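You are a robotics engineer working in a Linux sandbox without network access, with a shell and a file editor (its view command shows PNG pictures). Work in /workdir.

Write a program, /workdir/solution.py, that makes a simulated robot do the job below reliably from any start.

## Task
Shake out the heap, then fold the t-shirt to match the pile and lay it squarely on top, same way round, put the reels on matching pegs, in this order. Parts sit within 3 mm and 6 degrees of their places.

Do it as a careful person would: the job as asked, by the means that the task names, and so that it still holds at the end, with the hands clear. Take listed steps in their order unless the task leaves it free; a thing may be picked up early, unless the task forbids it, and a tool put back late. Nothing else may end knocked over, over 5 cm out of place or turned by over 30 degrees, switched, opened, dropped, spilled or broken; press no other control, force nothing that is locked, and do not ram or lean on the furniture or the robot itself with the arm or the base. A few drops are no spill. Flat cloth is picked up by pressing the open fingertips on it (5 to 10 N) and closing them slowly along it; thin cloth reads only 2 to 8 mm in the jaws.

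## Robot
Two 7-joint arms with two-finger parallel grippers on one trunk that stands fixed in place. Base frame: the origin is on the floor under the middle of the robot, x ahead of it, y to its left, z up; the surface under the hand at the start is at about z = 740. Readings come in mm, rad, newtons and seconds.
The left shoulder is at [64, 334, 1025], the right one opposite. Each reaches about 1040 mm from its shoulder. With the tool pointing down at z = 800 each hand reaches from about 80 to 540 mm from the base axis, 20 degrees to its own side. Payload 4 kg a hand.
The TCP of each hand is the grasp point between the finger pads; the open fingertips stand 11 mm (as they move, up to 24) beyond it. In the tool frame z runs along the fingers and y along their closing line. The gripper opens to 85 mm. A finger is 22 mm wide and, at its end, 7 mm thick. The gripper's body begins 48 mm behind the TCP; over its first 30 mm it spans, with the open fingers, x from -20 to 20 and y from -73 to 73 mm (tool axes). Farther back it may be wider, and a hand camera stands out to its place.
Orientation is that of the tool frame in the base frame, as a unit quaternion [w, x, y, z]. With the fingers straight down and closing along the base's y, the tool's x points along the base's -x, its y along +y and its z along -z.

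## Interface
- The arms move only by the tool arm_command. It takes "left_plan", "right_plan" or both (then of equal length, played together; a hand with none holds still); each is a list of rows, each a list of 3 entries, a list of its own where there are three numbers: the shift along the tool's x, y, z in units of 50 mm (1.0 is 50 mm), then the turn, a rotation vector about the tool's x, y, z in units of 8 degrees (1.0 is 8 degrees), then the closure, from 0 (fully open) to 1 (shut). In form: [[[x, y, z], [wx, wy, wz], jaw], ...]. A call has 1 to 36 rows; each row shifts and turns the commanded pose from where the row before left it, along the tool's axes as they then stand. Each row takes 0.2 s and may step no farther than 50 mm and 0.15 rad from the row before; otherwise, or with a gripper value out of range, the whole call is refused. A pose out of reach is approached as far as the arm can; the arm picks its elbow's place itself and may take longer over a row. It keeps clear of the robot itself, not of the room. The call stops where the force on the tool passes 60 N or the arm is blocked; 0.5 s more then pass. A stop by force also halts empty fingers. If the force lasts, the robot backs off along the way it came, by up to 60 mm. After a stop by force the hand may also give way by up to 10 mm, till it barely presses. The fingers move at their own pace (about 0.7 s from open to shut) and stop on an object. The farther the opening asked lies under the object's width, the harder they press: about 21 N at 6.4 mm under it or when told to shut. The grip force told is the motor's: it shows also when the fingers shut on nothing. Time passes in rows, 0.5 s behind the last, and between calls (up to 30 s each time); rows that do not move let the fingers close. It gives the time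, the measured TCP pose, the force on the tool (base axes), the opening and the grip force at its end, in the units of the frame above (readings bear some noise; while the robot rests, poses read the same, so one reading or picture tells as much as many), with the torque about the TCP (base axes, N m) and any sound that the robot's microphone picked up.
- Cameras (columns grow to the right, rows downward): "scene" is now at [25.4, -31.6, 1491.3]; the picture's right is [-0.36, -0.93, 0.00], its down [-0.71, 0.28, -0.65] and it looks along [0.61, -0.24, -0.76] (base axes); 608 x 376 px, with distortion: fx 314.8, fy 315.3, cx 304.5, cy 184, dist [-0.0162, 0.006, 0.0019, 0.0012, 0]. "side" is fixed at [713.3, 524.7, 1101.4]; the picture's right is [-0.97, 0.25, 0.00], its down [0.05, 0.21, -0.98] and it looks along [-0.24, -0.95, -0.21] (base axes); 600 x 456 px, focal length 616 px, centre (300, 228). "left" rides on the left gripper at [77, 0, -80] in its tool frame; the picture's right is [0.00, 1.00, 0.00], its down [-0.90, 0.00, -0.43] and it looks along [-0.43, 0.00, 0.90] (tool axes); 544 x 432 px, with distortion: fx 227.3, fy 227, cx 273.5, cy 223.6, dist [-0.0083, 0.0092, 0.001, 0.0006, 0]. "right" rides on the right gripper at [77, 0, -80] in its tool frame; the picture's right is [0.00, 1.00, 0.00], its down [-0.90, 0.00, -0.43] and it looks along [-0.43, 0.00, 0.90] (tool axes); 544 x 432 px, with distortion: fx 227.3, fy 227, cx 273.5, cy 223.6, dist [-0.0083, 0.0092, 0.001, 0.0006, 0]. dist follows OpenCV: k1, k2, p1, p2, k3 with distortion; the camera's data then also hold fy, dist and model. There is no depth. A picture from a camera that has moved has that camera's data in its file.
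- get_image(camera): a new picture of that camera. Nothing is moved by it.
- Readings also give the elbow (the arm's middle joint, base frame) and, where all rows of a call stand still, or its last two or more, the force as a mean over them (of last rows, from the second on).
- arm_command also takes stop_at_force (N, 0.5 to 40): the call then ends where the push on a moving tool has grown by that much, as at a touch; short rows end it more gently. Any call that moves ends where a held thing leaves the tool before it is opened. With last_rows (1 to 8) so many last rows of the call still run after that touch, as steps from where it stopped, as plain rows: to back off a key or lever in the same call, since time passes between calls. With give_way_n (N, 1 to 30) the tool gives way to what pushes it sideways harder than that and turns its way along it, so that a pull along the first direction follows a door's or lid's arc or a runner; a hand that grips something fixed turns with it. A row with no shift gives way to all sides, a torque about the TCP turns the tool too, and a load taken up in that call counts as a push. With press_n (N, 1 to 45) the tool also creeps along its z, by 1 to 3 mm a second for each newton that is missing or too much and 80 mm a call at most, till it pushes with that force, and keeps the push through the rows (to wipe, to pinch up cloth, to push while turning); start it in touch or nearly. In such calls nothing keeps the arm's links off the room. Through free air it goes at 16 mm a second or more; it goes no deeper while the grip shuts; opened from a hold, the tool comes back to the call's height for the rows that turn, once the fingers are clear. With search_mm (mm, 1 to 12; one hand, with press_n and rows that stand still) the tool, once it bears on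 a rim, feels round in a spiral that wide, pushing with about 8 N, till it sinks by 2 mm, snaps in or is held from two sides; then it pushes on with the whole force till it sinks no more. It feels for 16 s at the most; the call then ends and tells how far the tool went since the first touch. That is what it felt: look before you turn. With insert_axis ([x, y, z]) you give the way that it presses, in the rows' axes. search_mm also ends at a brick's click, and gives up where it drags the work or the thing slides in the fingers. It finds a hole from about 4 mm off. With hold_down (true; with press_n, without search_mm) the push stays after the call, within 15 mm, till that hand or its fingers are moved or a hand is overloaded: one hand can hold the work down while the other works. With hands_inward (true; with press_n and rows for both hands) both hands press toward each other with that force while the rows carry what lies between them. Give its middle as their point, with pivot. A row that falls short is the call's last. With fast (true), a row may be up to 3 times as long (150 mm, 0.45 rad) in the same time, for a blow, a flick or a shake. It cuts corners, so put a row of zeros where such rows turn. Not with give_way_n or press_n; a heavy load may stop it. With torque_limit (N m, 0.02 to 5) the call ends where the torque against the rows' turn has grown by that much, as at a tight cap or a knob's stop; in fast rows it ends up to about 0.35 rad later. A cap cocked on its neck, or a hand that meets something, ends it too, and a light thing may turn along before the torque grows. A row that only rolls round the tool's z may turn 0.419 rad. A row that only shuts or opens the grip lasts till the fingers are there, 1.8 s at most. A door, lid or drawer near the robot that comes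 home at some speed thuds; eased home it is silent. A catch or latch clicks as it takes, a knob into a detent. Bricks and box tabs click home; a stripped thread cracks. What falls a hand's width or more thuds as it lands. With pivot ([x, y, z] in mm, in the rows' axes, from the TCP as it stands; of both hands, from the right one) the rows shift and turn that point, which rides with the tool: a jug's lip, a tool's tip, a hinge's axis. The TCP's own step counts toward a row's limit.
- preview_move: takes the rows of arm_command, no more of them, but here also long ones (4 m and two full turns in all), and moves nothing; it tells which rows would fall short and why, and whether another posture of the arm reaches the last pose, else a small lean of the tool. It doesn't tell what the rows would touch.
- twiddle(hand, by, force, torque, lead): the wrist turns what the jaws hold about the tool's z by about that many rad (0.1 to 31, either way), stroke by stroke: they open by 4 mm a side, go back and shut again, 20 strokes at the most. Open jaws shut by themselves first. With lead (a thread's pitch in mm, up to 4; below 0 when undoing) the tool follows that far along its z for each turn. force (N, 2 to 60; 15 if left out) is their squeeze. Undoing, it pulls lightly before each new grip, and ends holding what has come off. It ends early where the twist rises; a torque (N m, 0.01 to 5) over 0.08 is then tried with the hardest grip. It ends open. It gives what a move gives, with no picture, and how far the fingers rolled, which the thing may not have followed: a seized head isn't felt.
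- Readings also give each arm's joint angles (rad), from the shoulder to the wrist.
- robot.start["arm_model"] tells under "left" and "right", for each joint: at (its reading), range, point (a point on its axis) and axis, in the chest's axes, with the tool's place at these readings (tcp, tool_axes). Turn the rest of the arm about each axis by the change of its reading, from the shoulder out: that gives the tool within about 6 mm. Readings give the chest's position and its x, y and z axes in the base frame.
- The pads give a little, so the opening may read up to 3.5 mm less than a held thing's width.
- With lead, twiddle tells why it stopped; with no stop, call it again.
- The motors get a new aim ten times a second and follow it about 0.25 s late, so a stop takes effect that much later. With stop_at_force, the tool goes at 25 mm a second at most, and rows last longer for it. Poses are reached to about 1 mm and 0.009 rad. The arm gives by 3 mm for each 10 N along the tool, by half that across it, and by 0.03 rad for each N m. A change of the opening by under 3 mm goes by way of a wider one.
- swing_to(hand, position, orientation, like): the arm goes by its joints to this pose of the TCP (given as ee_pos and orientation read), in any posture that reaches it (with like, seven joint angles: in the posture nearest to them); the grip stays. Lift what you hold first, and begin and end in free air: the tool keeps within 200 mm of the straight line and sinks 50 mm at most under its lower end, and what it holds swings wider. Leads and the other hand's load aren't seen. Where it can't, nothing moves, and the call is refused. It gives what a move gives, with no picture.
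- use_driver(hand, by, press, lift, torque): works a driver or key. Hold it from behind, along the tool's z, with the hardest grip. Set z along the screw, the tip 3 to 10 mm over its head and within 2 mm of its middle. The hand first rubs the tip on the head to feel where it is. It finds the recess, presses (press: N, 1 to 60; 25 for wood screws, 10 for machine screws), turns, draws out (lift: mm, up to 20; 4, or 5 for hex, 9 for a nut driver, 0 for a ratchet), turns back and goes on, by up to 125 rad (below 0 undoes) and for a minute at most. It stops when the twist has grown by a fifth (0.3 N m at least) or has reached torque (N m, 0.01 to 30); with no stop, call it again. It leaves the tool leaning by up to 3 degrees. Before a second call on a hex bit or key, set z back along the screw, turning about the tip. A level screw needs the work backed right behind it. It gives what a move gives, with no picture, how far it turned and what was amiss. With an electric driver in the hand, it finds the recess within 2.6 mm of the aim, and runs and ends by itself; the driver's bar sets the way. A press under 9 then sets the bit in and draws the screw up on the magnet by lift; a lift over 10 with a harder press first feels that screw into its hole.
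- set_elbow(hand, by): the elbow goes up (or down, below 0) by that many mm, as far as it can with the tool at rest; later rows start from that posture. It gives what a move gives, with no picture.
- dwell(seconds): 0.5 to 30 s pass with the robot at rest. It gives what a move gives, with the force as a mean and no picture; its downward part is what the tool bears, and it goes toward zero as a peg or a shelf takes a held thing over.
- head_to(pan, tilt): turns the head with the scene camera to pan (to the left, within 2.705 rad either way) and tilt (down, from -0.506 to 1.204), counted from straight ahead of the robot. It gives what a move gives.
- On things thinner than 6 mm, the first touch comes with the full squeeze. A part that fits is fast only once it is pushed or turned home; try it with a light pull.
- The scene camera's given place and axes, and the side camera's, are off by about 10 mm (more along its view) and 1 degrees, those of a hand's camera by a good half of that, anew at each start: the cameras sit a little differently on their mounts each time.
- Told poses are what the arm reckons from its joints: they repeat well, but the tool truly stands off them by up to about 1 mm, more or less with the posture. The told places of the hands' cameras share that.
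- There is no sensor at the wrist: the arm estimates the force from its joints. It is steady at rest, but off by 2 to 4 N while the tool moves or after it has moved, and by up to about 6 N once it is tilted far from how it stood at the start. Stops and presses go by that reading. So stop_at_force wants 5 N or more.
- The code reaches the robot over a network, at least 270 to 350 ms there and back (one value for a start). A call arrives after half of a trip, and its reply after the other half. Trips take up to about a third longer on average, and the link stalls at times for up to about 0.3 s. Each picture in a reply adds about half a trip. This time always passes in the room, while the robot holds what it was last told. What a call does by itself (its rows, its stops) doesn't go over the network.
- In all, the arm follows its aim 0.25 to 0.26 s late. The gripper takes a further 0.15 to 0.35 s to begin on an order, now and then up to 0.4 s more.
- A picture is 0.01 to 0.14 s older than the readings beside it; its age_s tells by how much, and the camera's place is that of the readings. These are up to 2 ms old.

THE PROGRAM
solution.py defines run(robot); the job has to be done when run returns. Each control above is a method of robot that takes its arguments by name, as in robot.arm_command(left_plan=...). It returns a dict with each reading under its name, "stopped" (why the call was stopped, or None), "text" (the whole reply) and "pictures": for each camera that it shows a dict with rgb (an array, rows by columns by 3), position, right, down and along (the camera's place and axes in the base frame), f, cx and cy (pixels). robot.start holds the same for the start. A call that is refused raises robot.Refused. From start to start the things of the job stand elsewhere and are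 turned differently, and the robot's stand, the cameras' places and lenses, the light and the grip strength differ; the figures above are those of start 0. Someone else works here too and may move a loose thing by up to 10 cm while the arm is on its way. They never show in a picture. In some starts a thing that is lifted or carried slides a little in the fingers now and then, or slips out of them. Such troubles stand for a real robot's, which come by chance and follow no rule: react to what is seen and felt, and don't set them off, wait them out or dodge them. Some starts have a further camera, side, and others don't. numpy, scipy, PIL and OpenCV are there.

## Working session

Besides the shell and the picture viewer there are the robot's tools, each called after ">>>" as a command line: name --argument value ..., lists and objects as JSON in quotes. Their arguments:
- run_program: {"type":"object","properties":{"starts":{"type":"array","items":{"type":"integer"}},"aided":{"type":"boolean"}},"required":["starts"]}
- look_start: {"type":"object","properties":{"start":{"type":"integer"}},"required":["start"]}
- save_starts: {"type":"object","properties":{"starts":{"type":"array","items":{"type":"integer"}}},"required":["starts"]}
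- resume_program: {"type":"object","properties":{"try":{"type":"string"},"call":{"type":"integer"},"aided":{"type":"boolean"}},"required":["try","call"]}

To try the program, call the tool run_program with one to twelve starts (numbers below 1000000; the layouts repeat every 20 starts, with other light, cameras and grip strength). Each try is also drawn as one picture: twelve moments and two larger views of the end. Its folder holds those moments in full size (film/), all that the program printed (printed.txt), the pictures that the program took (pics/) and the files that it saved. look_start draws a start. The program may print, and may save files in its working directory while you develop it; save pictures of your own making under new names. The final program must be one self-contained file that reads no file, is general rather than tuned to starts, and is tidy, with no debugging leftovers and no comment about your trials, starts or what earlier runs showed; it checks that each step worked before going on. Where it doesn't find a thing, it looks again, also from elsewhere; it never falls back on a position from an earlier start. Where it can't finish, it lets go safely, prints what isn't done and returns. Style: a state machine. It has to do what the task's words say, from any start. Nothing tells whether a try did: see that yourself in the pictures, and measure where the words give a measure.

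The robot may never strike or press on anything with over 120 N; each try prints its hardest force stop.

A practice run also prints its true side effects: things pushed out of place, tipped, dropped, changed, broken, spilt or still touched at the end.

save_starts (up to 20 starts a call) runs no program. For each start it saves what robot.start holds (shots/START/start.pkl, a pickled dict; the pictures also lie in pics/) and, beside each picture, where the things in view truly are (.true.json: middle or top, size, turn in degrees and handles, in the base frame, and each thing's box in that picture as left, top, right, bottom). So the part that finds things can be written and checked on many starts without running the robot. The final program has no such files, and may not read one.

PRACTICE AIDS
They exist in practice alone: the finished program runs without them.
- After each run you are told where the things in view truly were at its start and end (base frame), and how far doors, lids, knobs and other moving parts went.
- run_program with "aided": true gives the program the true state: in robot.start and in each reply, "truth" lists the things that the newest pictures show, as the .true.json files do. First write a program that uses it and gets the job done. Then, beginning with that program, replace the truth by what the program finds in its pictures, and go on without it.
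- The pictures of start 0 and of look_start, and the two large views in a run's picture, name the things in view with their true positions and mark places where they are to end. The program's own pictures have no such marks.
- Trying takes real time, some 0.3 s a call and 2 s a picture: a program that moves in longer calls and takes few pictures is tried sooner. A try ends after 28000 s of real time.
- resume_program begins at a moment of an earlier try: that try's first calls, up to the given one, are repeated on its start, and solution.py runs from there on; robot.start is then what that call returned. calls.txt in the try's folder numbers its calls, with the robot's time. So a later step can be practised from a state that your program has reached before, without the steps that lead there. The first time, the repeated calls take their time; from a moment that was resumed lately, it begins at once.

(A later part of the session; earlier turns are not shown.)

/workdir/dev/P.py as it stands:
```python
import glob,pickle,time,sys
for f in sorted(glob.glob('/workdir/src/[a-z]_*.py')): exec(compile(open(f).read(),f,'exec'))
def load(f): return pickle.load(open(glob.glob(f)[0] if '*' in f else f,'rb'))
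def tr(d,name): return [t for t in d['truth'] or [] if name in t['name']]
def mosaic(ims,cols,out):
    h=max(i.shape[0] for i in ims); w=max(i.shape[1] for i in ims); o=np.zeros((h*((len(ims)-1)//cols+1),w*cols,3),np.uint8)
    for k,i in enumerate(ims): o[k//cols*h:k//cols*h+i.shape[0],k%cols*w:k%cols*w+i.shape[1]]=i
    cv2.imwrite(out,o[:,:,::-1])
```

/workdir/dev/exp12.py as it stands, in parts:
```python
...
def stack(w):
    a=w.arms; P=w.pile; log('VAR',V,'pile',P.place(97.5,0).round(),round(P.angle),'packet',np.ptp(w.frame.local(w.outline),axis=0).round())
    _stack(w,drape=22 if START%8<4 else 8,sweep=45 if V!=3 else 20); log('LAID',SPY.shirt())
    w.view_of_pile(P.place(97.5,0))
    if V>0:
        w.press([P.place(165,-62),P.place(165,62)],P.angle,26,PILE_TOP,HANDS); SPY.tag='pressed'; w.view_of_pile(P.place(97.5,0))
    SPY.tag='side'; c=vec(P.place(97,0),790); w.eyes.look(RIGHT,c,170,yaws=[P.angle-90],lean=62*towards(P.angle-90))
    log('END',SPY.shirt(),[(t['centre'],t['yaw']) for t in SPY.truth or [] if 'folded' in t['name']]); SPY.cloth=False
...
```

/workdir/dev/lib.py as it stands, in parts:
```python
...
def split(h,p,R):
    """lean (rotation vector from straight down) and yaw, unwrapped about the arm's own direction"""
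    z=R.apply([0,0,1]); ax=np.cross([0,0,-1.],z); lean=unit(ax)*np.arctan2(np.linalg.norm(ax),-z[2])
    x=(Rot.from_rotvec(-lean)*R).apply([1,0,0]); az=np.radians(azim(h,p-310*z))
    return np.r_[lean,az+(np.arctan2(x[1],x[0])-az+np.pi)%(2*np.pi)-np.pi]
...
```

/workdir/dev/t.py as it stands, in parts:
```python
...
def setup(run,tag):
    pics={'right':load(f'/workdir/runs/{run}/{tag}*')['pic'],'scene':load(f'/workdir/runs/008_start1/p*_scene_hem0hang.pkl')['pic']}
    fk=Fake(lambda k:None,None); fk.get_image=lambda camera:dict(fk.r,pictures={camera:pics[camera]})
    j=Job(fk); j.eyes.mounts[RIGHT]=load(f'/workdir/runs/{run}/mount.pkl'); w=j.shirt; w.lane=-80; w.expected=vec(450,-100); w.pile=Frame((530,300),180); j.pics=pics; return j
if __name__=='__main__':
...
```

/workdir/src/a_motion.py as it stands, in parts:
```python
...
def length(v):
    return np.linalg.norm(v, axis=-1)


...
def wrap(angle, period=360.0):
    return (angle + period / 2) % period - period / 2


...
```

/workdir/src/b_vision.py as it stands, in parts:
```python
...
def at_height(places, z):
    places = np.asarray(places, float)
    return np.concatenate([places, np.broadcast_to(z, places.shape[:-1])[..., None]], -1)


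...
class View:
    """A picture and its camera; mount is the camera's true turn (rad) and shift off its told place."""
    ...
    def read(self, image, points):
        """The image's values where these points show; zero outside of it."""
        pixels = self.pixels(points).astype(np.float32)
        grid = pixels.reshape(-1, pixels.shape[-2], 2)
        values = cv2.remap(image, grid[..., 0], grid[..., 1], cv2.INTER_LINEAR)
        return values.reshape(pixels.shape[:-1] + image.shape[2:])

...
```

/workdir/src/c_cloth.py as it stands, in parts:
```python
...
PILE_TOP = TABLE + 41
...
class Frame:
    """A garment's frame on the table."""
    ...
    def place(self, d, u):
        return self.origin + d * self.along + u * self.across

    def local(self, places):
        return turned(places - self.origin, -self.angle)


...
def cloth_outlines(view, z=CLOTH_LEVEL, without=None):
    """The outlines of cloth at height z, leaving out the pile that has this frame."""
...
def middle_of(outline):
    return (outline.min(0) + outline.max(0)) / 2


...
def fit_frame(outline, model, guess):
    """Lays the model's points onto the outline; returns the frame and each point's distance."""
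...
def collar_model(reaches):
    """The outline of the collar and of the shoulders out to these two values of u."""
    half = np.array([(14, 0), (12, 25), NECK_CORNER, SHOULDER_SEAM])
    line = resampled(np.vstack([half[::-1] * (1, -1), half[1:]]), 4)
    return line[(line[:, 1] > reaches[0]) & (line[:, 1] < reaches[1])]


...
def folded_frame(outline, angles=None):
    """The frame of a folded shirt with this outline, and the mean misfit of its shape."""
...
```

View /workdir/v/a.png

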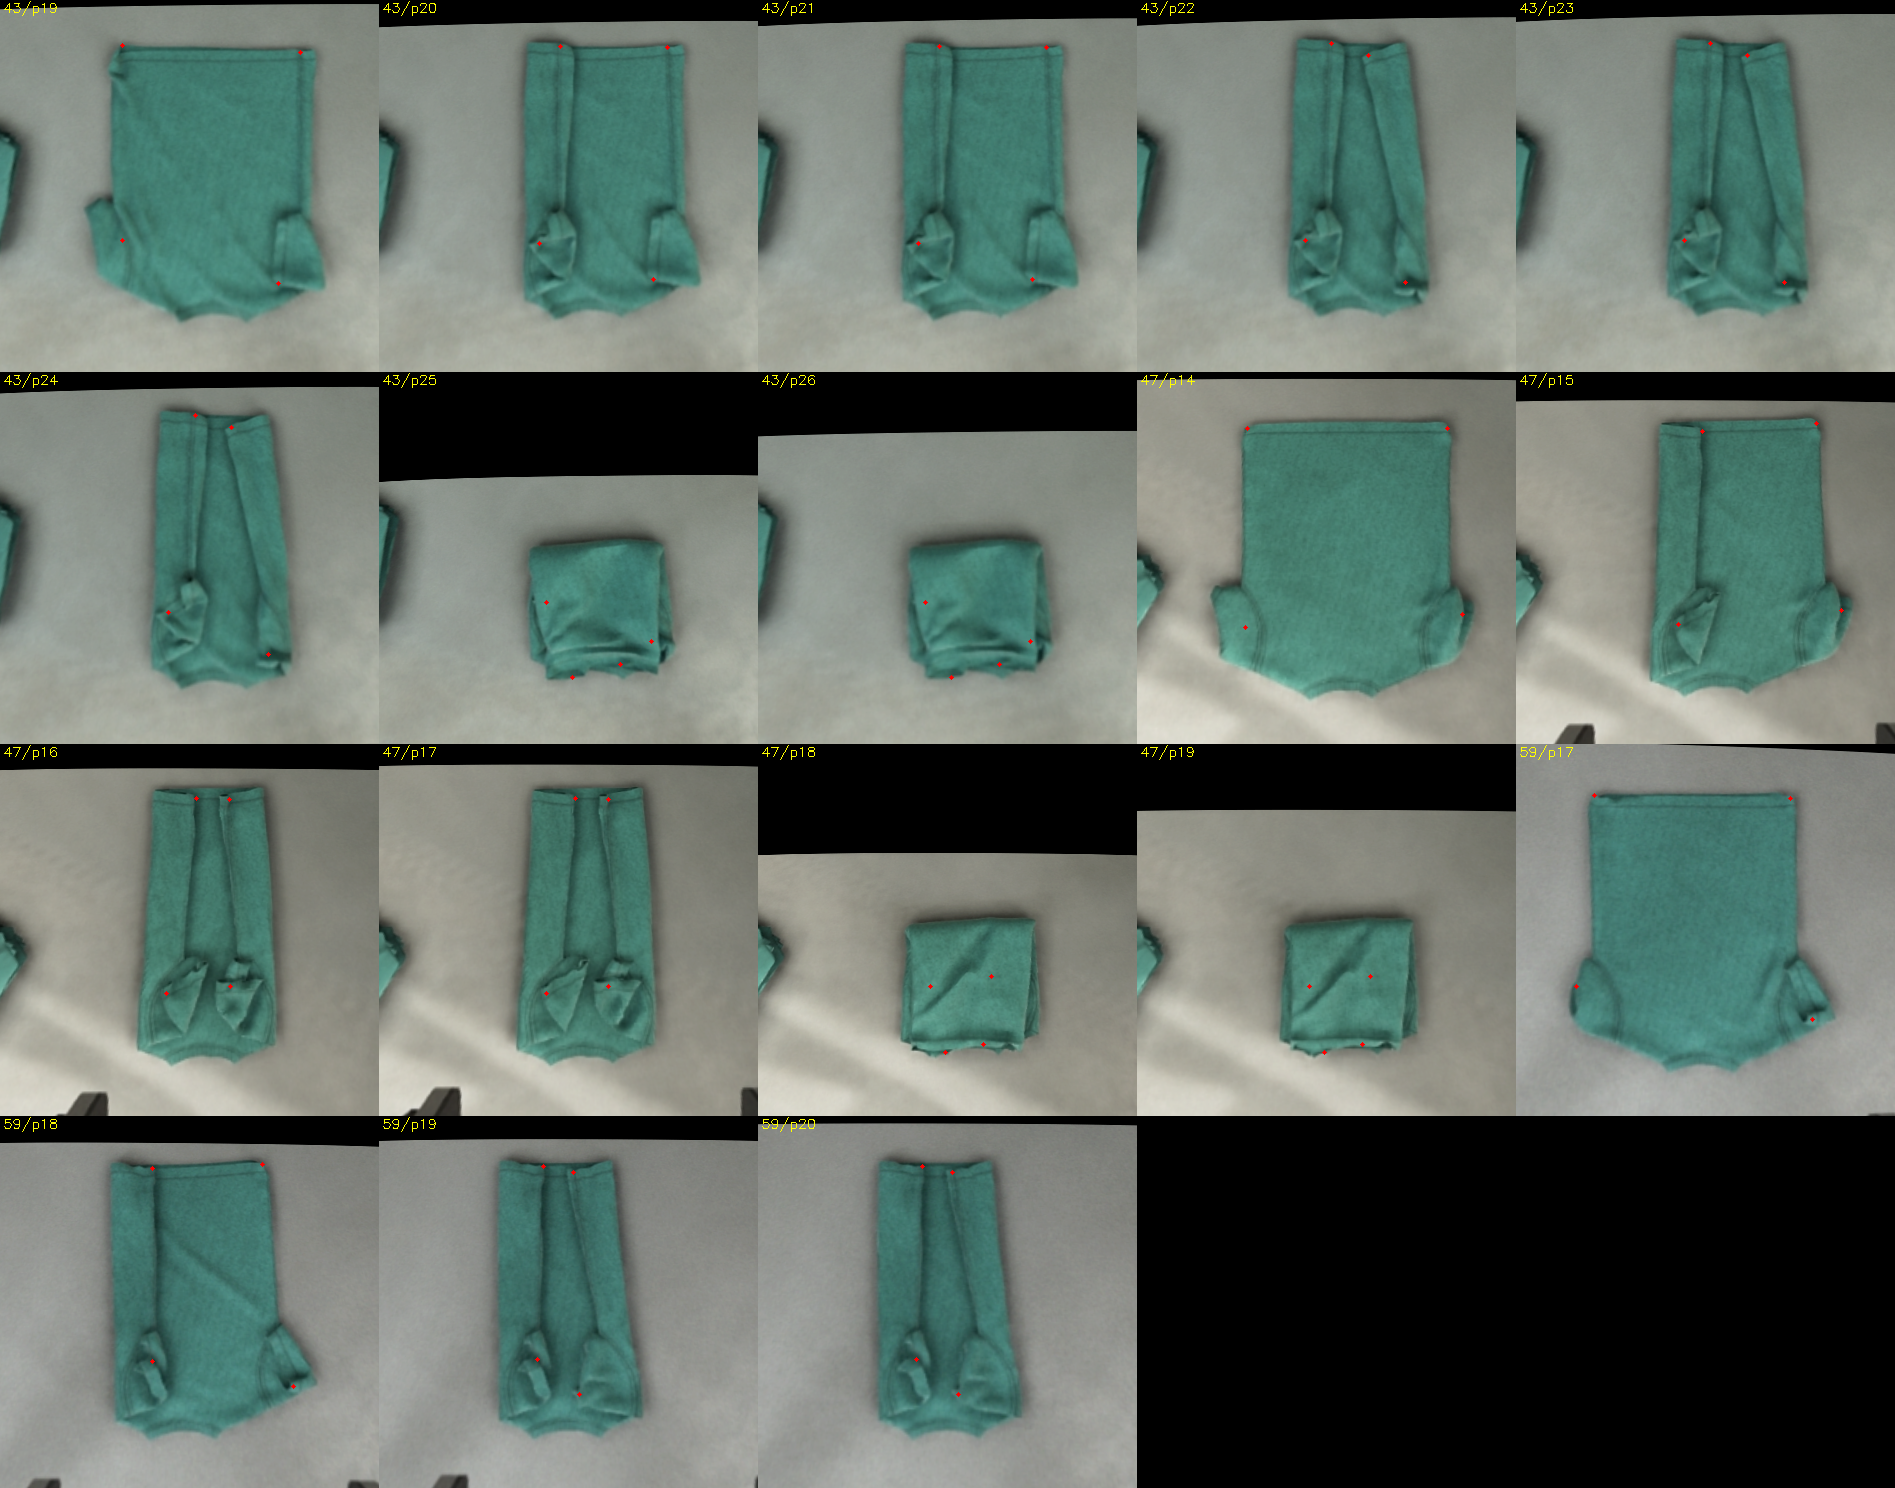

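View /workdir/v/b.png

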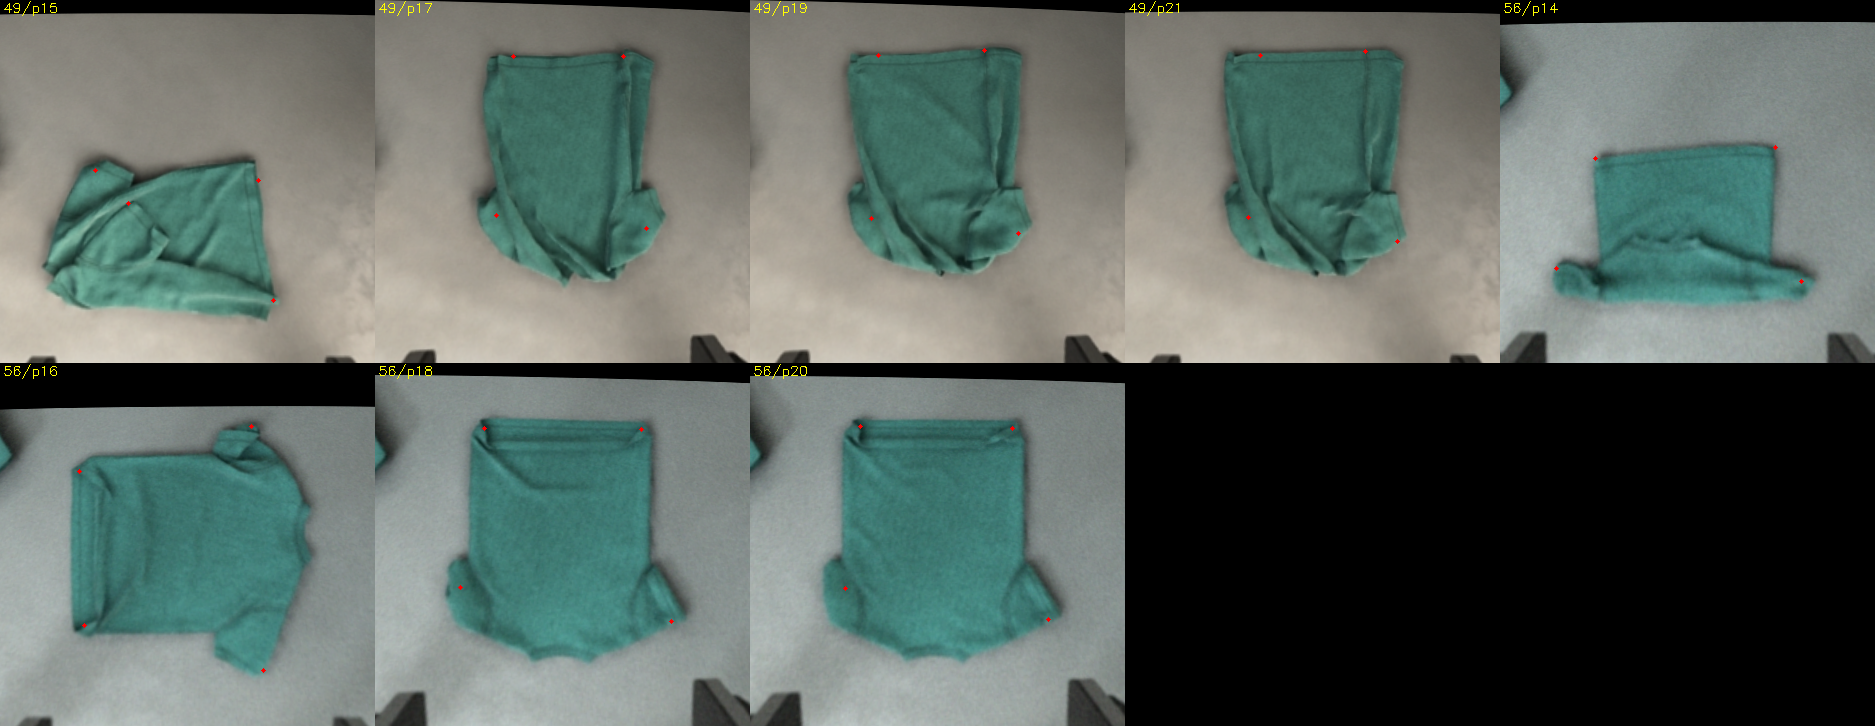

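```bash
cd /workdir/dev; cat > an12.py <<'E'
from P import *
import os,re
run=sys.argv[1]
for dd in sorted(glob.glob(f'../runs/{run}_start*')):
    m=load(dd+'/mount.pkl'); fs=sorted(glob.glob(dd+'/p*_right_fold_side.pkl'))
    if not fs: continue
    d=load(fs[-1]); v=View(d['pic'],m); c=np.array(tr(d,'mended')[0]['centre'][:2])
    o=min(cloth_outlines(v),key=lambda o:length(middle_of(o)-c))
    g=Frame(c-(190,0),0); fr,gaps=fit_frame(o,collar_model((-75,75)),g)
    hem=o[fr.local(o)[:,0]>375].mean(0); 
    L=fr.local(o); s=''
    for at in (50,80,120,200,280,365):
        b=L[np.abs(L[:,0]-at)<5,1]; s+=f' {at}:{b.max():.0f}/{b.min():.0f}({np.ptp(b):.0f})'
    print(dd[-2:],round(fr.angle,1),round(L[:,0].max()),s)
E
python3 an12.py 012
cat > ov.py <<'E'
from P import *
import os
# ov.py out files : ortho view in the frame of the pile as measured before stacking, pile outline in red, +15 mm in yellow
ims=[]
for f in sys.argv[3:]:
    dd=os.path.dirname(f); m=load(dd+'/mount.pkl'); d=load(f); v=View(d['pic'],m)
    b=load(sorted(glob.glob(dd+'/p*_right_view_of_pile.pkl'))[0]); vb=View(b['pic'],m); c=np.array(tr(b,'folded')[0]['centre'][:2])
    o=min(cloth_outlines(vb,PILE_TOP-13),key=lambda o:length(middle_of(o)-c)); P,mis=folded_frame(o)
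    D,U=np.meshgrid(np.arange(-40,240,.9),np.arange(130,-130,-.9),indexing='ij'); pl=P.place(D[...,None],U[...,None])
    im=v.read(v.rgb,at_height(pl,PILE_TOP+10)); im=np.clip(im.astype(float)*150/np.percentile(im,75).clip(60),0,255).astype(np.uint8)
    px=lambda L:np.stack([(130-L[:,1])/.9,(L[:,0]+40)/.9],-1).astype(np.int32)
    cv2.polylines(im,[px(P.local(o))],True,(255,0,0),1)
    for t in tr(d,'mended'):
        for p in px(P.local(np.array(t['corners'])[:,:2])): cv2.circle(im,tuple(p.tolist()),2,(255,255,0),-1)
        cv2.circle(im,tuple(px(P.local(np.array([t['neck'][:2]])))[0].tolist()),2,(255,0,255),-1)
        oo=min(cloth_outlines(v,PILE_TOP+10),key=lambda o:length(middle_of(o)-c)); F,mis=folded_frame(oo,[P.angle]); L=P.local(oo)
        print(dd[-2:],'truth c',P.local(np.array(t['centre'][:2])).round(),'neck',P.local(np.array(t['neck'][:2])).round(),'top',t['top_z'],'| fit c',P.local(F.place(97.5,0)).round(),'ang',round(wrap(F.angle-P.angle),1),'mis',round(mis,1),'box',L.min(0).round(),L.max(0).round(),'pile0',P.local(c).round(),P.local(o).min(0).round(),P.local(o).max(0).round(),'pile1',P.local(np.array(tr(d,'folded')[0]['centre'][:2])).round(),tr(d,'folded')[0]['yaw']-tr(b,'folded')[0]['yaw'])
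    cv2.putText(im,f.split('start')[1].split('_')[0],(3,12),0,0.45,(255,255,0)); ims.append(im)
mosaic(ims,int(sys.argv[2]),sys.argv[1])
E
F=""; for s in 40 41 45 48 51 52 54; do F="$F $(ls ../runs/012_start$s/p*_right_stack.pkl | tail -1)"; done; python3 ov.py ../v/a.png 4 $F
```

```text
40 -3.9 389  50:94/-89(183) 80:94/-86(181) 120:97/-82(178) 200:99/-76(175) 280:94/-69(163) 365:84/-59(143)
41 3.2 390  50:90/-83(173) 80:88/-83(171) 120:82/-87(169) 200:73/-87(161) 280:67/-90(157) 365:56/-93(149)
43 -1.2 388  50:93/-103(196) 80:93/-101(194) 120:90/-98(188) 200:90/-94(184) 280:92/-81(172) 365:87/-69(156)
45 -0.1 390  50:90/-98(188) 80:88/-96(184) 120:84/-94(178) 200:80/-92(172) 280:79/-87(166) 365:75/-83(158)
47 1.5 388  50:91/-101(192) 80:90/-102(192) 120:85/-101(186) 200:77/-99(176) 280:69/-99(168) 365:63/-93(156)
48 1.6 389  50:95/-85(180) 80:92/-86(178) 120:87/-83(170) 200:81/-83(164) 280:75/-84(158) 365:68/-84(152)
51 0.8 394  50:88/-84(172) 80:85/-85(170) 120:83/-83(166) 200:80/-81(160) 280:78/-80(158) 365:75/-77(152)
52 0.7 384  50:88/-96(184) 80:87/-97(184) 120:81/-97(178) 200:74/-96(170) 280:67/-93(160) 365:56/-96(152)
54 2.9 390  50:91/-81(172) 80:90/-81(171) 120:85/-79(165) 200:85/-75(160) 280:83/-71(155) 365:79/-70(148)
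59 0.7 389  50:94/-104(198) 80:96/-102(198) 120:94/-95(188) 200:95/-84(178) 280:94/-74(168) 365:91/-69(160)
40 truth c [104.  -9.] neck [  8. -20.] top 815.0 | fit c [ 96. -11.] ang 2.4 mis 3.7 box [  -2. -105.] [193.  95.] pile0 [98. -3.] [  3. -87.] [195.  86.] pile1 [98. -3.] 0.0
41 truth c [103.   1.] neck [ 9. 20.] top 812.0 | fit c [94.  3.] ang -6.7 mis 2.9 box [ -6. -87.] [199. 100.] pile0 [100.  -2.] [  3. -88.] [195.  86.] pile1 [100.  -2.] 0.0
45 truth c [96. -1.] neck [-5. -3.] top 812.0 | fit c [93.  0.] ang 0.3 mis 2.6 box [ -6. -95.] [197. 100.] pile0 [97. -1.] [  3. -87.] [195.  87.] pile1 [99.  1.] -2.0
48 truth c [112.   3.] neck [23. 22.] top 817.0 | fit c [105.   4.] ang -8.7 mis 4.4 box [  9. -96.] [211. 101.] pile0 [99. -1.] [  3. -87.] [195.  86.] pile1 [101.  -1.] -1.0
51 truth c [107.   3.] neck [7. 9.] top 815.0 | fit c [96.  6.] ang -3.2 mis 1.6 box [ -5. -85.] [200.  98.] pile0 [97. -1.] [  3. -87.] [195.  86.] pile1 [104.   7.] -4.0
52 truth c [93. -2.] neck [-3. -4.] top 813.0 | fit c [92. -1.] ang -1.7 mis 4.0 box [  -8. -103.] [195.  96.] pile0 [98. -1.] [  3. -87.] [194.  85.] pile1 [99. -0.] -1.0
54 truth c [98.  2.] neck [ 0. 14.] top 818.0 | fit c [92.  5.] ang -0.3 mis 2.9 box [ -8. -89.] [195.  99.] pile0 [97. -2.] [  3. -87.] [195.  86.] pile1 [99. -0.] -1.0
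```

View /workdir/v/a.png

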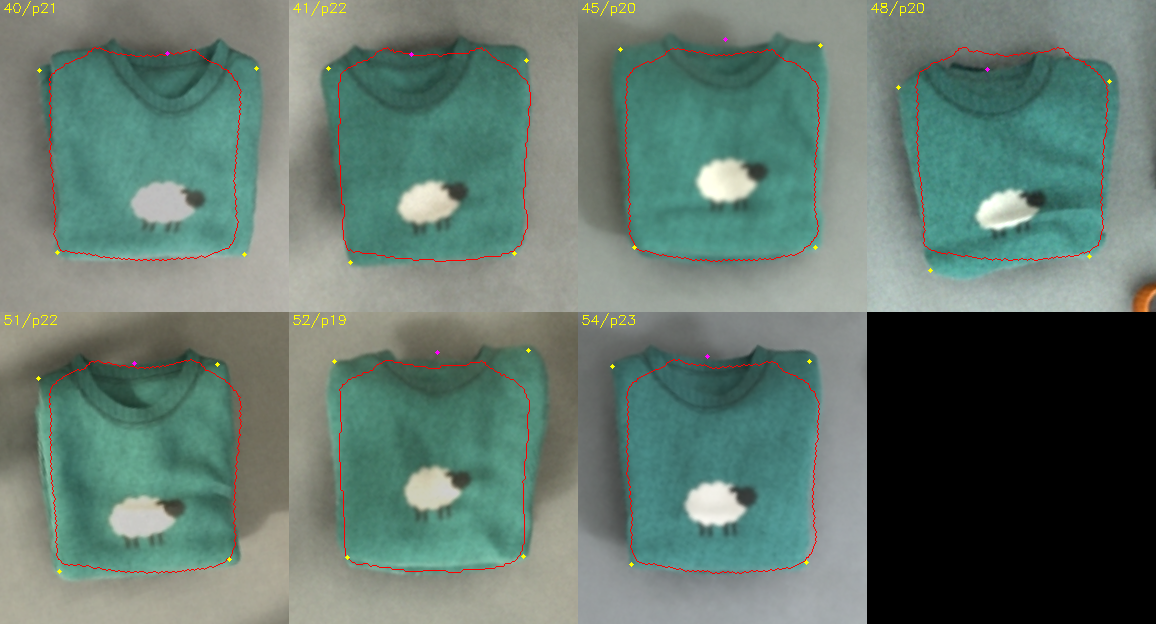

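```bash
cd /workdir/dev; F=""; for s in 40 41 48 51 54 43 45 47 52 59; do F="$F $(ls ../runs/012_start$s/p*_right_hang_by_hem.pkl | tail -1) $(ls ../runs/012_start$s/p*_right_fold_side.pkl | head -1) $(ls ../runs/012_start$s/p*_right_fold_side.pkl | tail -1)"; done; python3 m.py ../v/a.png 6 1.5 280:530:-310:160 $F; for s in 41 54 47 59; do echo $s; awk '/==fold_side/{n++} /==fold_across/{n=0} n==2' ../runs/012_start$s/log.txt | grep -E 'pinch|carry|set_opening' | head -9 | cut -d'|' -f1 | cut -d' ' -f4-; done
```

```text
41
travel<pinch r:684,-216,879 w85.2 F0,1,1 e-2  
travel<pinch l:410,-257,878 w25.9 F-2,4,1 e2  
pinch<fold_side l:415,-262,786 w37.9 F0,0,2 e6 r:683,-216,786 w37.7 F-1,1,0 e-1  
pinch<fold_side l:416,-263,768 w37.9 F1,2,3 e6 stopped in row 3 (left hand): F by as much as was asked; the c 
pinch<fold_side r:684,-216,766 w37.9 F-1,0,2 e-1 stopped in row 3 (right hand): F by as much as was asked; the  
pinch<fold_side l:416,-262,769 w4.1 F-1,3,3 e6 r:684,-216,768 w2.4 F0,1,3 e-1  
carry<fold_side l:406,-107,781 w3.6 F1,0,-2 e28 r:675,-114,780 w2.4 F-1,-1,-1 e15  
set_opening<release l:406,-107,781 w25.7 F1,0,0 e28 r:675,-114,780 w26.4 F-1,-2,-1 e15  
set_opening<look r:503,-131,1094 w85.2 F0,0,0 e-1  
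54
travel<pinch r:675,-165,879 w84.8 F0,1,0 e-1  
travel<pinch l:433,-229,877 w26.4 F-1,2,-4 e1  
pinch<fold_side l:437,-232,786 w38.4 F-1,0,-1 e6 r:677,-165,786 w37.6 F1,1,-1 e-2  
pinch<fold_side l:439,-233,767 w38.4 F-2,0,0 e6 stopped in row 3 (left hand): F by as much as was asked; the c 
pinch<fold_side r:677,-164,765 w38.1 F1,1,1 e-2 stopped in row 3 (right hand): F by as much as was asked; the  
pinch<fold_side l:439,-232,769 w4.1 F-2,1,-1 e6 r:678,-164,767 w2.7 F1,2,2 e-2  
carry<fold_side l:422,-45,781 w3.6 F-2,0,-4 e31 r:668,-67,783 w2.7 F1,-1,1 e7  
set_opening<release l:422,-45,782 w25.7 F-2,-1,-4 e31 r:668,-67,783 w25.7 F1,-1,1 e8  
set_opening<look r:498,-96,1094 w85.2 F1,0,0 e-1  
47
travel<pinch r:679,-219,879 w85.3 F1,1,0 e-2  
travel<pinch l:420,-260,877 w26.5 F0,1,-1 e1  
pinch<fold_side l:425,-266,786 w38.3 F1,0,0 e5 r:680,-218,787 w38.3 F-1,1,0 e-2  
pinch<fold_side l:426,-266,766 w38.3 F0,-1,3 e5 stopped in row 3 (left hand): F by as much as was asked; the c 
pinch<fold_side r:680,-218,766 w38.3 F-2,-1,2 e-2 stopped in row 3 (right hand): F by as much as was asked; the  
pinch<fold_side l:425,-266,768 w2.4 F0,1,1 e5 r:680,-218,768 w3.2 F1,-1,2 e-1  
carry<fold_side l:416,-99,782 w1.9 F0,0,-1 e29 r:672,-113,781 w3.2 F-2,0,0 e14  
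set_opening<release l:416,-99,782 w25.9 F-1,0,-1 e29 r:672,-112,781 w25.9 F-2,1,-1 e14  
set_opening<look r:502,-129,1094 w85.3 F-2,0,0 e-1  
59
travel<pinch r:399,-232,879 w85.1 F0,0,-1 e-1  
travel<pinch l:675,-164,877 w25.6 F0,0,-1 e2  
pinch<fold_side l:674,-167,785 w37.8 F0,0,0 e-1 r:399,-233,787 w38.1 F0,1,-1 e-2  
pinch<fold_side r:399,-232,768 w38.1 F0,1,3 e-1 stopped in row 3 (right hand): F by as much as was asked; the  
pinch<fold_side l:674,-167,768 w38.1 F2,-1,1 e-2 stopped in row 3 (left hand): F by as much as was asked; the c 
pinch<fold_side l:675,-166,769 w2.6 F0,0,2 e-1 r:400,-232,769 w2.9 F1,0,2 e-1  
carry<fold_side l:672,-72,780 w2.6 F0,0,-1 e26 r:382,-75,781 w2.9 F1,1,0 e13  
set_opening<release l:672,-72,781 w26.2 F0,1,0 e26 r:381,-75,781 w25.6 F1,0,0 e13  
set_opening<look r:503,-97,1094 w85.1 F1,0,-1 e-1  
```

View /workdir/v/a.png

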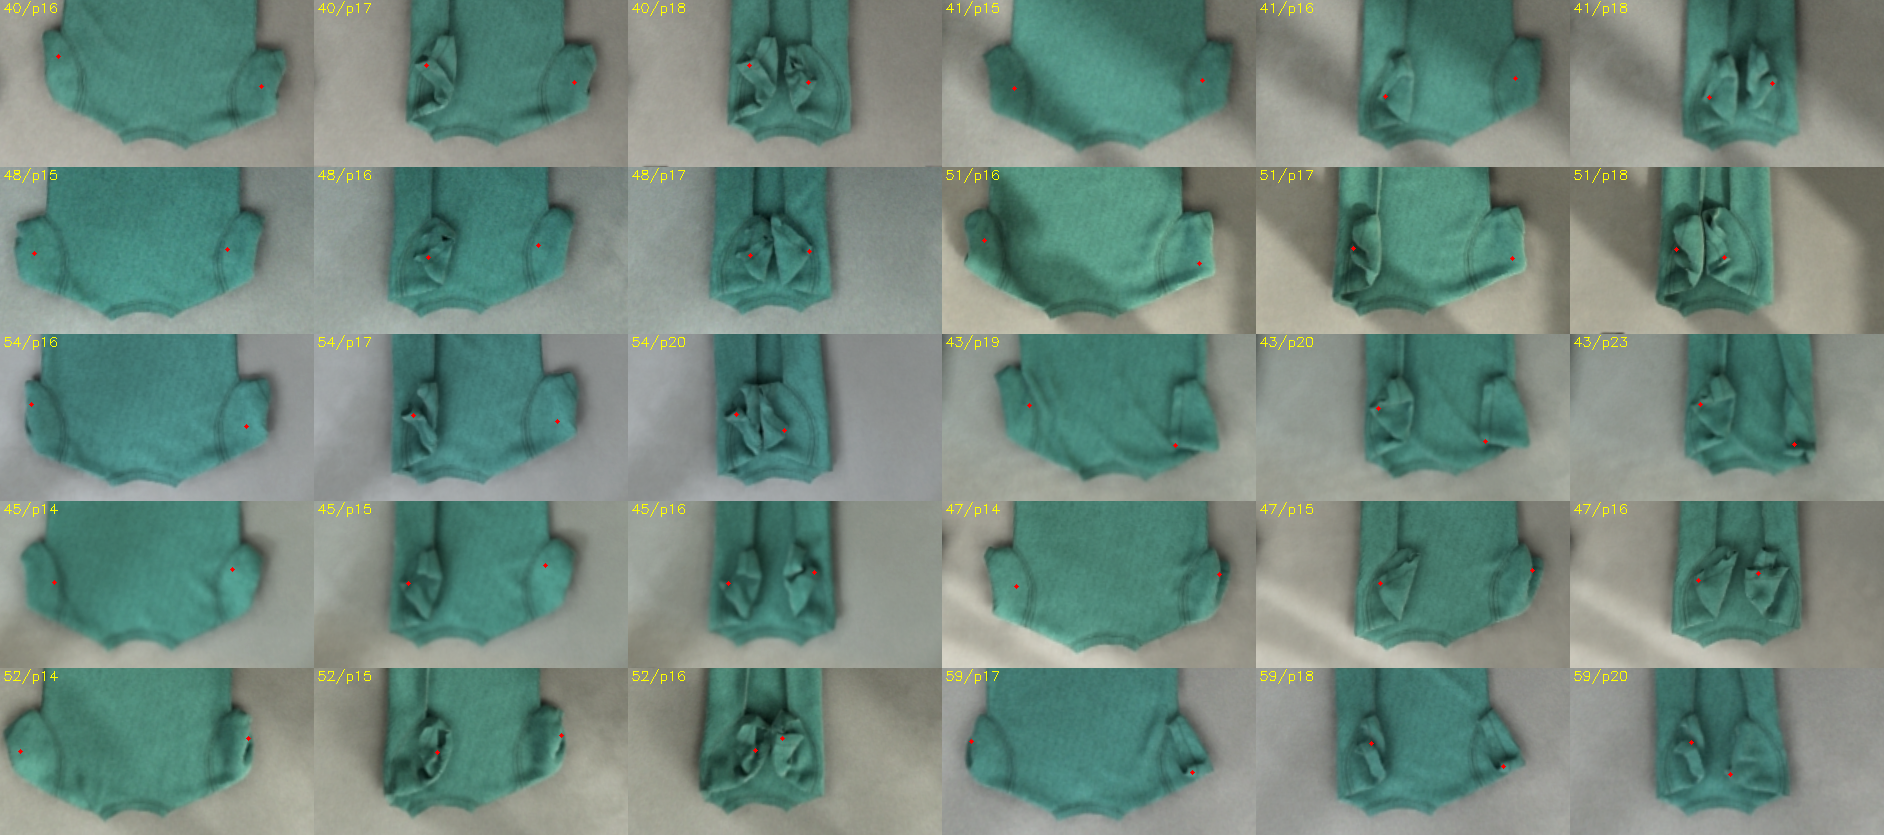

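```bash
cd /workdir/runs; for s in 40 41 48 51 54 43 45 47 52 59; do echo -n "$s: "; grep -E 'carry<fold_side' 012_start$s/log.txt | awk '{printf "%s %s %s %s | ", $5,$6,$9,$10}'; echo; done; for s in 40 41 45 48 51 52 54; do echo $s $(grep VAR 012_start$s/log.txt); awk '/^VAR/{n=1} /^LAID/{n=0} n==1' 012_start$s/log.txt | grep -E 'pinch<stack|carry|set_opening' | tail -n +4 | cut -d' ' -f4- | sed 's/ F[-0-9,]*//g; s/ e[-0-9]*//g'; done
```

```text
40: l:408,-48,778 w2.7 r:674,-40,778 w2.7 | l:429,-80,781 w2.4 r:671,-110,781 w2.4 | 
41: l:412,-76,776 w2.9 r:670,-61,777 w3.1 | l:406,-107,781 w3.6 r:675,-114,780 w2.4 | 
48: l:396,-46,778 w1.9 r:664,-24,777 w3.2 | l:435,-63,781 w3.5 r:672,-79,782 w2.9 | 
51: l:379,-31,777 w1.9 r:671,-23,777 w2.9 | l:400,-55,781 w3.5 r:673,-78,782 w2.6 | 
54: l:395,-28,777 w3.2 r:666,-16,777 w2.7 | l:422,-45,781 w3.6 r:668,-67,783 w2.7 | 
43: l:420,-75,778 w2.2 r:676,-63,778 w2.2 | l:392,-150,781 w2.2 r:669,-122,781 w2.2 | 
45: l:405,-31,778 w2.3 r:666,-29,778 w2.3 | l:409,-74,780 w2.3 r:677,-84,782 w2.3 | 
47: l:432,-76,777 w3.5 r:666,-60,778 w1.9 | l:416,-99,782 w1.9 r:672,-113,781 w3.2 | 
52: l:410,-42,778 w3.2 r:667,-19,777 w2.4 | l:403,-60,781 w2.7 r:675,-83,782 w3.2 | 
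59: l:397,-39,778 w2.9 r:672,-17,777 w2.9 | l:672,-72,780 w2.6 r:382,-75,781 w2.9 | 
40 VAR 0 pile [427. 273.] -158 packet [189. 186.]
pinch<stack l:504,-9,768 w8.8 r:511,-155,768 w9.5  | 379,-35,762 364,-110,751 431,-117,758 463,-33,750 352,-83,742 o0.25 z788
carry<stack l:353,326,817 w7.7 r:388,178,812 w7.7  | 487,366,789 527,250,790 469,255,786 388,324,790 509,322,784 o0.26 z817
set_opening<release l:354,326,820 w30.4 r:388,179,813 w30.4  | 489,366,784 527,249,787 469,255,785 393,324,792 513,323,781 o0.27 z818
41 VAR 1 pile [440. 272.] -178 packet [192. 171.]
pinch<stack l:503,-24,768 w7.9 r:509,-161,768 w8.9  | 355,-93,744 344,-126,746 434,-145,754 413,-56,752 344,-108,742 o0.25 z775
carry<stack l:375,339,818 w7.7 r:380,195,813 w7.2  | 520,309,790 530,233,791 463,229,792 473,327,797 536,271,783 o0.25 z815
set_opening<release l:376,338,819 w30.5 r:380,196,814 w30.0  | 521,308,789 531,233,791 464,230,792 476,327,797 538,270,780 o0.26 z818
45 VAR 1 pile [644. 298.] -152 packet [196. 188.]
pinch<stack l:514,13,769 w8.4 r:512,-135,768 w7.2  | 359,-19,747 362,-90,746 451,-119,757 432,4,751 345,-55,742 o0.27 z779
carry<stack l:546,334,816 w6.8 r:611,201,811 w6.5  | 688,391,789 743,283,791 689,246,790 628,366,794 732,352,779 o0.28 z815
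set_opening<release l:544,333,813 w30.0 r:610,200,809 w29.6  | 689,391,787 743,283,788 689,246,790 630,366,793 733,352,776 o0.29 z814
48 VAR 0 pile [668. 367.] 165 packet [192. 178.]
pinch<stack l:503,15,769 w10.2 r:510,-120,768 w9.0  | 349,-26,746 352,-81,744 436,-117,755 427,-27,757 346,-60,742 o0.25 z777
carry<stack l:618,445,817 w9.0 r:589,304,811 w7.7  | 766,413,789 732,305,795 670,309,795 701,403,791 758,348,783 o0.25 z818
set_opening<release l:616,444,818 w30.4 r:587,305,811 w30.4  | 763,408,789 728,300,793 666,307,796 698,399,792 755,342,782 o0.25 z820
51 VAR 3 pile [555. 328.] 160 packet [193. 173.]
pinch<stack l:500,13,768 w8.3 r:508,-128,768 w8.0  | 342,-43,744 348,-83,749 426,-70,756 437,6,754 349,-59,742 o0.24 z776
carry<stack l:520,416,817 w7.7 r:460,282,808 w7.0  | 644,324,794 626,265,795 587,323,793 587,390,791 648,300,793 o0.25 z814
set_opening<release l:520,416,818 w29.4 r:460,282,810 w30.1  | 643,321,791 625,263,791 586,320,791 589,388,790 648,297,787 o0.25 z816
52 VAR 0 pile [663. 350.] -178 packet [193. 184.]
pinch<stack l:514,29,767 w8.0 r:515,-120,768 w6.5  | 358,15,751 356,-102,749 445,-63,761 427,-35,759 345,-32,742 o0.27 z784
carry<stack l:594,420,818 w7.1 r:593,273,810 w5.6  | 735,438,784 735,292,796 683,336,786 705,368,791 763,363,779 o0.28 z817
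set_opening<release l:594,420,817 w29.9 r:593,273,811 w30.4  | 736,437,781 738,291,794 682,335,785 707,367,787 765,362,774 o0.29 z813
54 VAR 2 pile [572. 339.] -155 packet [193. 172.]
pinch<stack l:503,27,768 w7.1 r:507,-112,768 w10.0  | 356,-34,746 349,-82,747 416,-70,757 439,-2,760 342,-62,742 o0.25 z778
carry<stack l:474,379,813 w6.5 r:530,247,810 w7.7  | 619,420,793 673,339,788 611,336,786 563,398,792 665,373,784 o0.27 z818
set_opening<release l:474,379,814 w30.4 r:530,246,808 w30.8  | 621,418,790 673,337,786 611,335,785 564,397,792 667,370,780 o0.27 z817
```

```bash
cd /workdir/runs; awk '/==find_pegs/{n=1} n==1' 012_start51/log.txt | grep -v -E 'travel|pkl' | cut -d' ' -f1,4- | cut -c1-200 | head -60
```

```text
==find_pegs
==find_reels
==pick
#182 pick<g r:558,-469,821 w47.7 F-1,0,-1 e2  
SETBACK is not where it was
==put_back
#184 set_opening<let_go r:558,-469,821 w44.2 F-1,-1,-1 e2  
#185 let_go<put_back r:558,-469,883 w44.2 F-2,-1,-4 e0  
==find_reels
#187 set_opening<look r:548,-364,975 w85.1 F-1,0,-1 e-2  
==pick
#192 pick<g r:513,-444,821 w48.0 F0,0,-3 e1  
#194 pick<g r:514,-443,773 w48.0 F-1,-1,-2 e4  
#195 pick<g r:514,-443,773 w33.9 F-1,-1,-2 e4  
#196 pick<g r:818,-472,832 w0.0 F0,1,-3 e-16  
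==put
#198 put<g r:818,-472,832 w0.0 F-1,0,-1 e-16 stopped in row 1 (right hand): the held thing left the tool; the commanded pose is now the 
#199 put<g r:820,-470,808 w0.0 F-7,0,6 e-14  
SETBACK did not go onto its peg
==put_back
#200 set_opening<let_go r:820,-470,808 w44.5 F0,-1,-2 e-15  
#201 let_go<put_back r:820,-468,862 w44.5 F-1,0,-3 e-15  
==find_reels
#203 set_opening<look r:549,-364,974 w85.1 F-1,-2,-3 e-1  
==put_back
#221 set_opening<let_go r:523,37,983 w44.5 F0,0,-2 e-3  
#222 let_go<put_back r:523,37,1045 w44.5 F1,0,-3 e-4  
==find_reels
#224 set_opening<look r:549,-364,975 w85.1 F-1,0,-2 e-1  
==pick
#243 pick<g r:436,-402,819 w48.3 F0,0,-3 e4  
#245 pick<g r:437,-402,772 w48.3 F-1,0,-3 e12  
#246 pick<g r:437,-402,773 w33.6 F-1,0,-3 e13  
#247 pick<g r:818,-420,831 w33.6 F-1,0,-3 e-12  
==put
#249 put<g r:818,-421,786 w33.6 F1,-2,-2 e-11  
#250 set_opening<let_go r:819,-421,785 w44.5 F-1,0,-2 e-11  
#251 let_go<put r:819,-420,846 w44.5 F-1,-1,-2 e-11  
==pick
#253 pick<g r:506,-530,821 w48.3 F0,0,-2 e-3  
#255 pick<g r:507,-531,773 w48.3 F-1,1,-2 e-4  
#256 pick<g r:507,-531,773 w33.6 F0,0,-2 e-3  
#257 pick<g r:768,-476,832 w33.6 F-2,1,-2 e-3  
==put
#259 put<g r:769,-478,821 w33.6 F-1,0,-2 e-2 stopped in row 3 (right hand): F by as much as was asked; the  
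#260 put<g r:774,-481,818 w33.6 F3,1,5 e-3  
SETBACK did not go onto its peg
==put_back
#261 put_back<g r:506,-531,836 w33.6 F0,-1,-1 e-4  
#262 put_back<g r:507,-530,781 w32.6 F-1,-1,0 e-4 stopped in row 2 (right hand): F by as much as was asked; the  
#263 set_opening<let_go r:506,-530,781 w44.2 F0,0,-1 e-4  
#264 let_go<put_back r:505,-530,842 w44.2 F0,0,-2 e-4  
==find_reels
#266 set_opening<look r:548,-364,974 w85.1 F0,-1,-3 e-1  
==pick
#271 pick<g r:500,-531,822 w48.3 F0,1,-2 e-0  
#273 pick<g r:502,-531,773 w48.3 F0,1,-1 e-0  
#274 pick<g r:502,-531,774 w33.6 F0,0,-2 e-0  
#275 pick<g r:767,-473,831 w33.6 F1,-1,-2 e0  
==put
```

```bash
cd /workdir/dev; cat > tmp.py <<'E'
from P import *
fs=sorted(glob.glob('../runs/012_start51/p*_right_find_reels.pkl'))
ims=[]
for f in [fs[4],fs[5],fs[7]]+sorted(glob.glob('../runs/012_start51/p*_right_put.pkl'))[2:3]:
    d=load(f); ims.append(cv2.resize(d['pic']['rgb'][:330],None,fx=1.6,fy=1.6,interpolation=cv2.INTER_CUBIC)); print(f[-28:],[t for t in tr(d,'purple') if 'reel' in t['name']])
mosaic(ims,2,'../v/a.png')
print([t for t in d['truth'] if 'board' in t['name'] or 'rack' in t['name'] or 'peg' in t['name']][:3])
E
python3 tmp.py; grep -l "left the tool" ../runs/*/log.txt; grep -h "left the tool" ../runs/*/log.txt | cut -c1-120 | head -20; cat exp9.py
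```

```text
t51/p36_right_find_reels.pkl [{'name': 'purple darning wool reel', 'centre': [740.0, -470.0, 770.0], 'size': [34.0, 34.0, 36.0], 'yaw': -73.0, 'tilt': 0, 'foot_top_z': [752.0, 788.0]}]
t51/p37_right_find_reels.pkl [{'name': 'purple darning wool reel', 'centre': [740.0, -470.0, 770.0], 'size': [34.0, 34.0, 36.0], 'yaw': -73.0, 'tilt': 0, 'foot_top_z': [752.0, 788.0]}]
t51/p39_right_find_reels.pkl [{'name': 'purple darning wool reel', 'centre': [740.0, -470.0, 770.0], 'size': [34.0, 34.0, 36.0], 'yaw': -73.0, 'tilt': 0, 'foot_top_z': [752.0, 788.0]}]
12_start51/p57_right_put.pkl [{'name': 'purple darning wool reel', 'centre': [740.0, -470.0, 770.0], 'size': [34.0, 34.0, 36.0], 'yaw': -73.0, 'tilt': 0, 'foot_top_z': [752.0, 788.0]}]
[]
../runs/007_start4/log.txt
../runs/007_start6/log.txt
../runs/008_start10/log.txt
../runs/008_start5/log.txt
../runs/008_start8/log.txt
../runs/012_start51/log.txt
#45 t=99.7 real=902 lay l:[404, -11, 908] w2.4 F[-1, 0, -1] r:[405, -191, 910] w0.0 F[0, 0, 0] stopped in row 10 (right 
#28 t=70.8 real=725 stretch l:[541, 134, 1080] w3.6 F[0, 0, 0] r:[541, -335, 1079] w0.0 F[-3, -2, 3] stopped in row 2 (r
#41 t=100.8 real=919 up l:[485, 37, 1092] w0.0 F[1, 1, 0] r:[537, -135, 1132] w4.8 F[-1, 0, 0] stopped in row 9 (left ha
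#94 t=208.3 R2845 <module><_run_code l:578,-25,815 w0.0 F1,-3,4 r:586,-148,817 w2.2 F1,2,4 stopped in row 3 (left hand):
#62 t=139.8 R2746 spread<<module> l:428,143,1093 w0.0 F-1,-5,2 r:436,-56,1098 w4.8 F2,-1,-2 stopped in row 11 (left hand
#48 t=108.2 R1311 pinch<spread l:260,118,769 w2.3 F2,0,0 r:541,-200,767 w2.3 F-1,0,2 stopped in row 2 (left hand): the h
#198 t=534.3 R2060 put<g r:818,-472,832 w0.0 F-1,0,-1 e-16 stopped in row 1 (right hand): the held thing left the tool; 
def run(robot):
    spy=Spy(robot); spy.cloth=False; a=Arms(spy); e=Eyes(a); a.rest(LEFT)
    mid=e.calibrate(); log('mount',e.mounts[RIGHT].round(3)); pickle.dump(e.mounts[RIGHT],open('mount.pkl','wb'))
    w=ReelWork(a,e,mid); w.find_pegs(); log('pegs',w.pegs.round(1).tolist())
    todo=list(np.argsort(-length(w.pegs[:,:2]-SHOULDER[RIGHT][:2]))); w.find_reels(todo); log('reels',w.reels.round(1).tolist()); fails=0
    while todo and fails<4:
        try:
            k=w.reel_for(todo[0])
            if k is None: raise Setback('no reel')
            w.pick(k,todo[0]); log('  held',[ (t['name'][:3],t['centre'],t['tilt']) for t in spy.truth if 'reel' in t['name'] and t['centre'][2]>790]); w.put(todo[0]); todo.pop(0)
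        except Setback as x:
            log('SETBACK',x,[(t['name'][:3],t['centre'],t['tilt']) for t in spy.truth if 'reel' in t['name']]); fails+=1; e.view(RIGHT); w.let_go(); w.find_reels(todo)
    for d,ln in ((120,(14,0)),(150,(20,-20))): e.look(RIGHT,vec(w.pegs[:,:2].mean(0),SEATED_TOP),d,lean=ln)
    log('END',[(t['name'][:3],t['centre'],t['tilt']) for t in spy.truth if 'reel' in t['name']]); a.rest(RIGHT)
```

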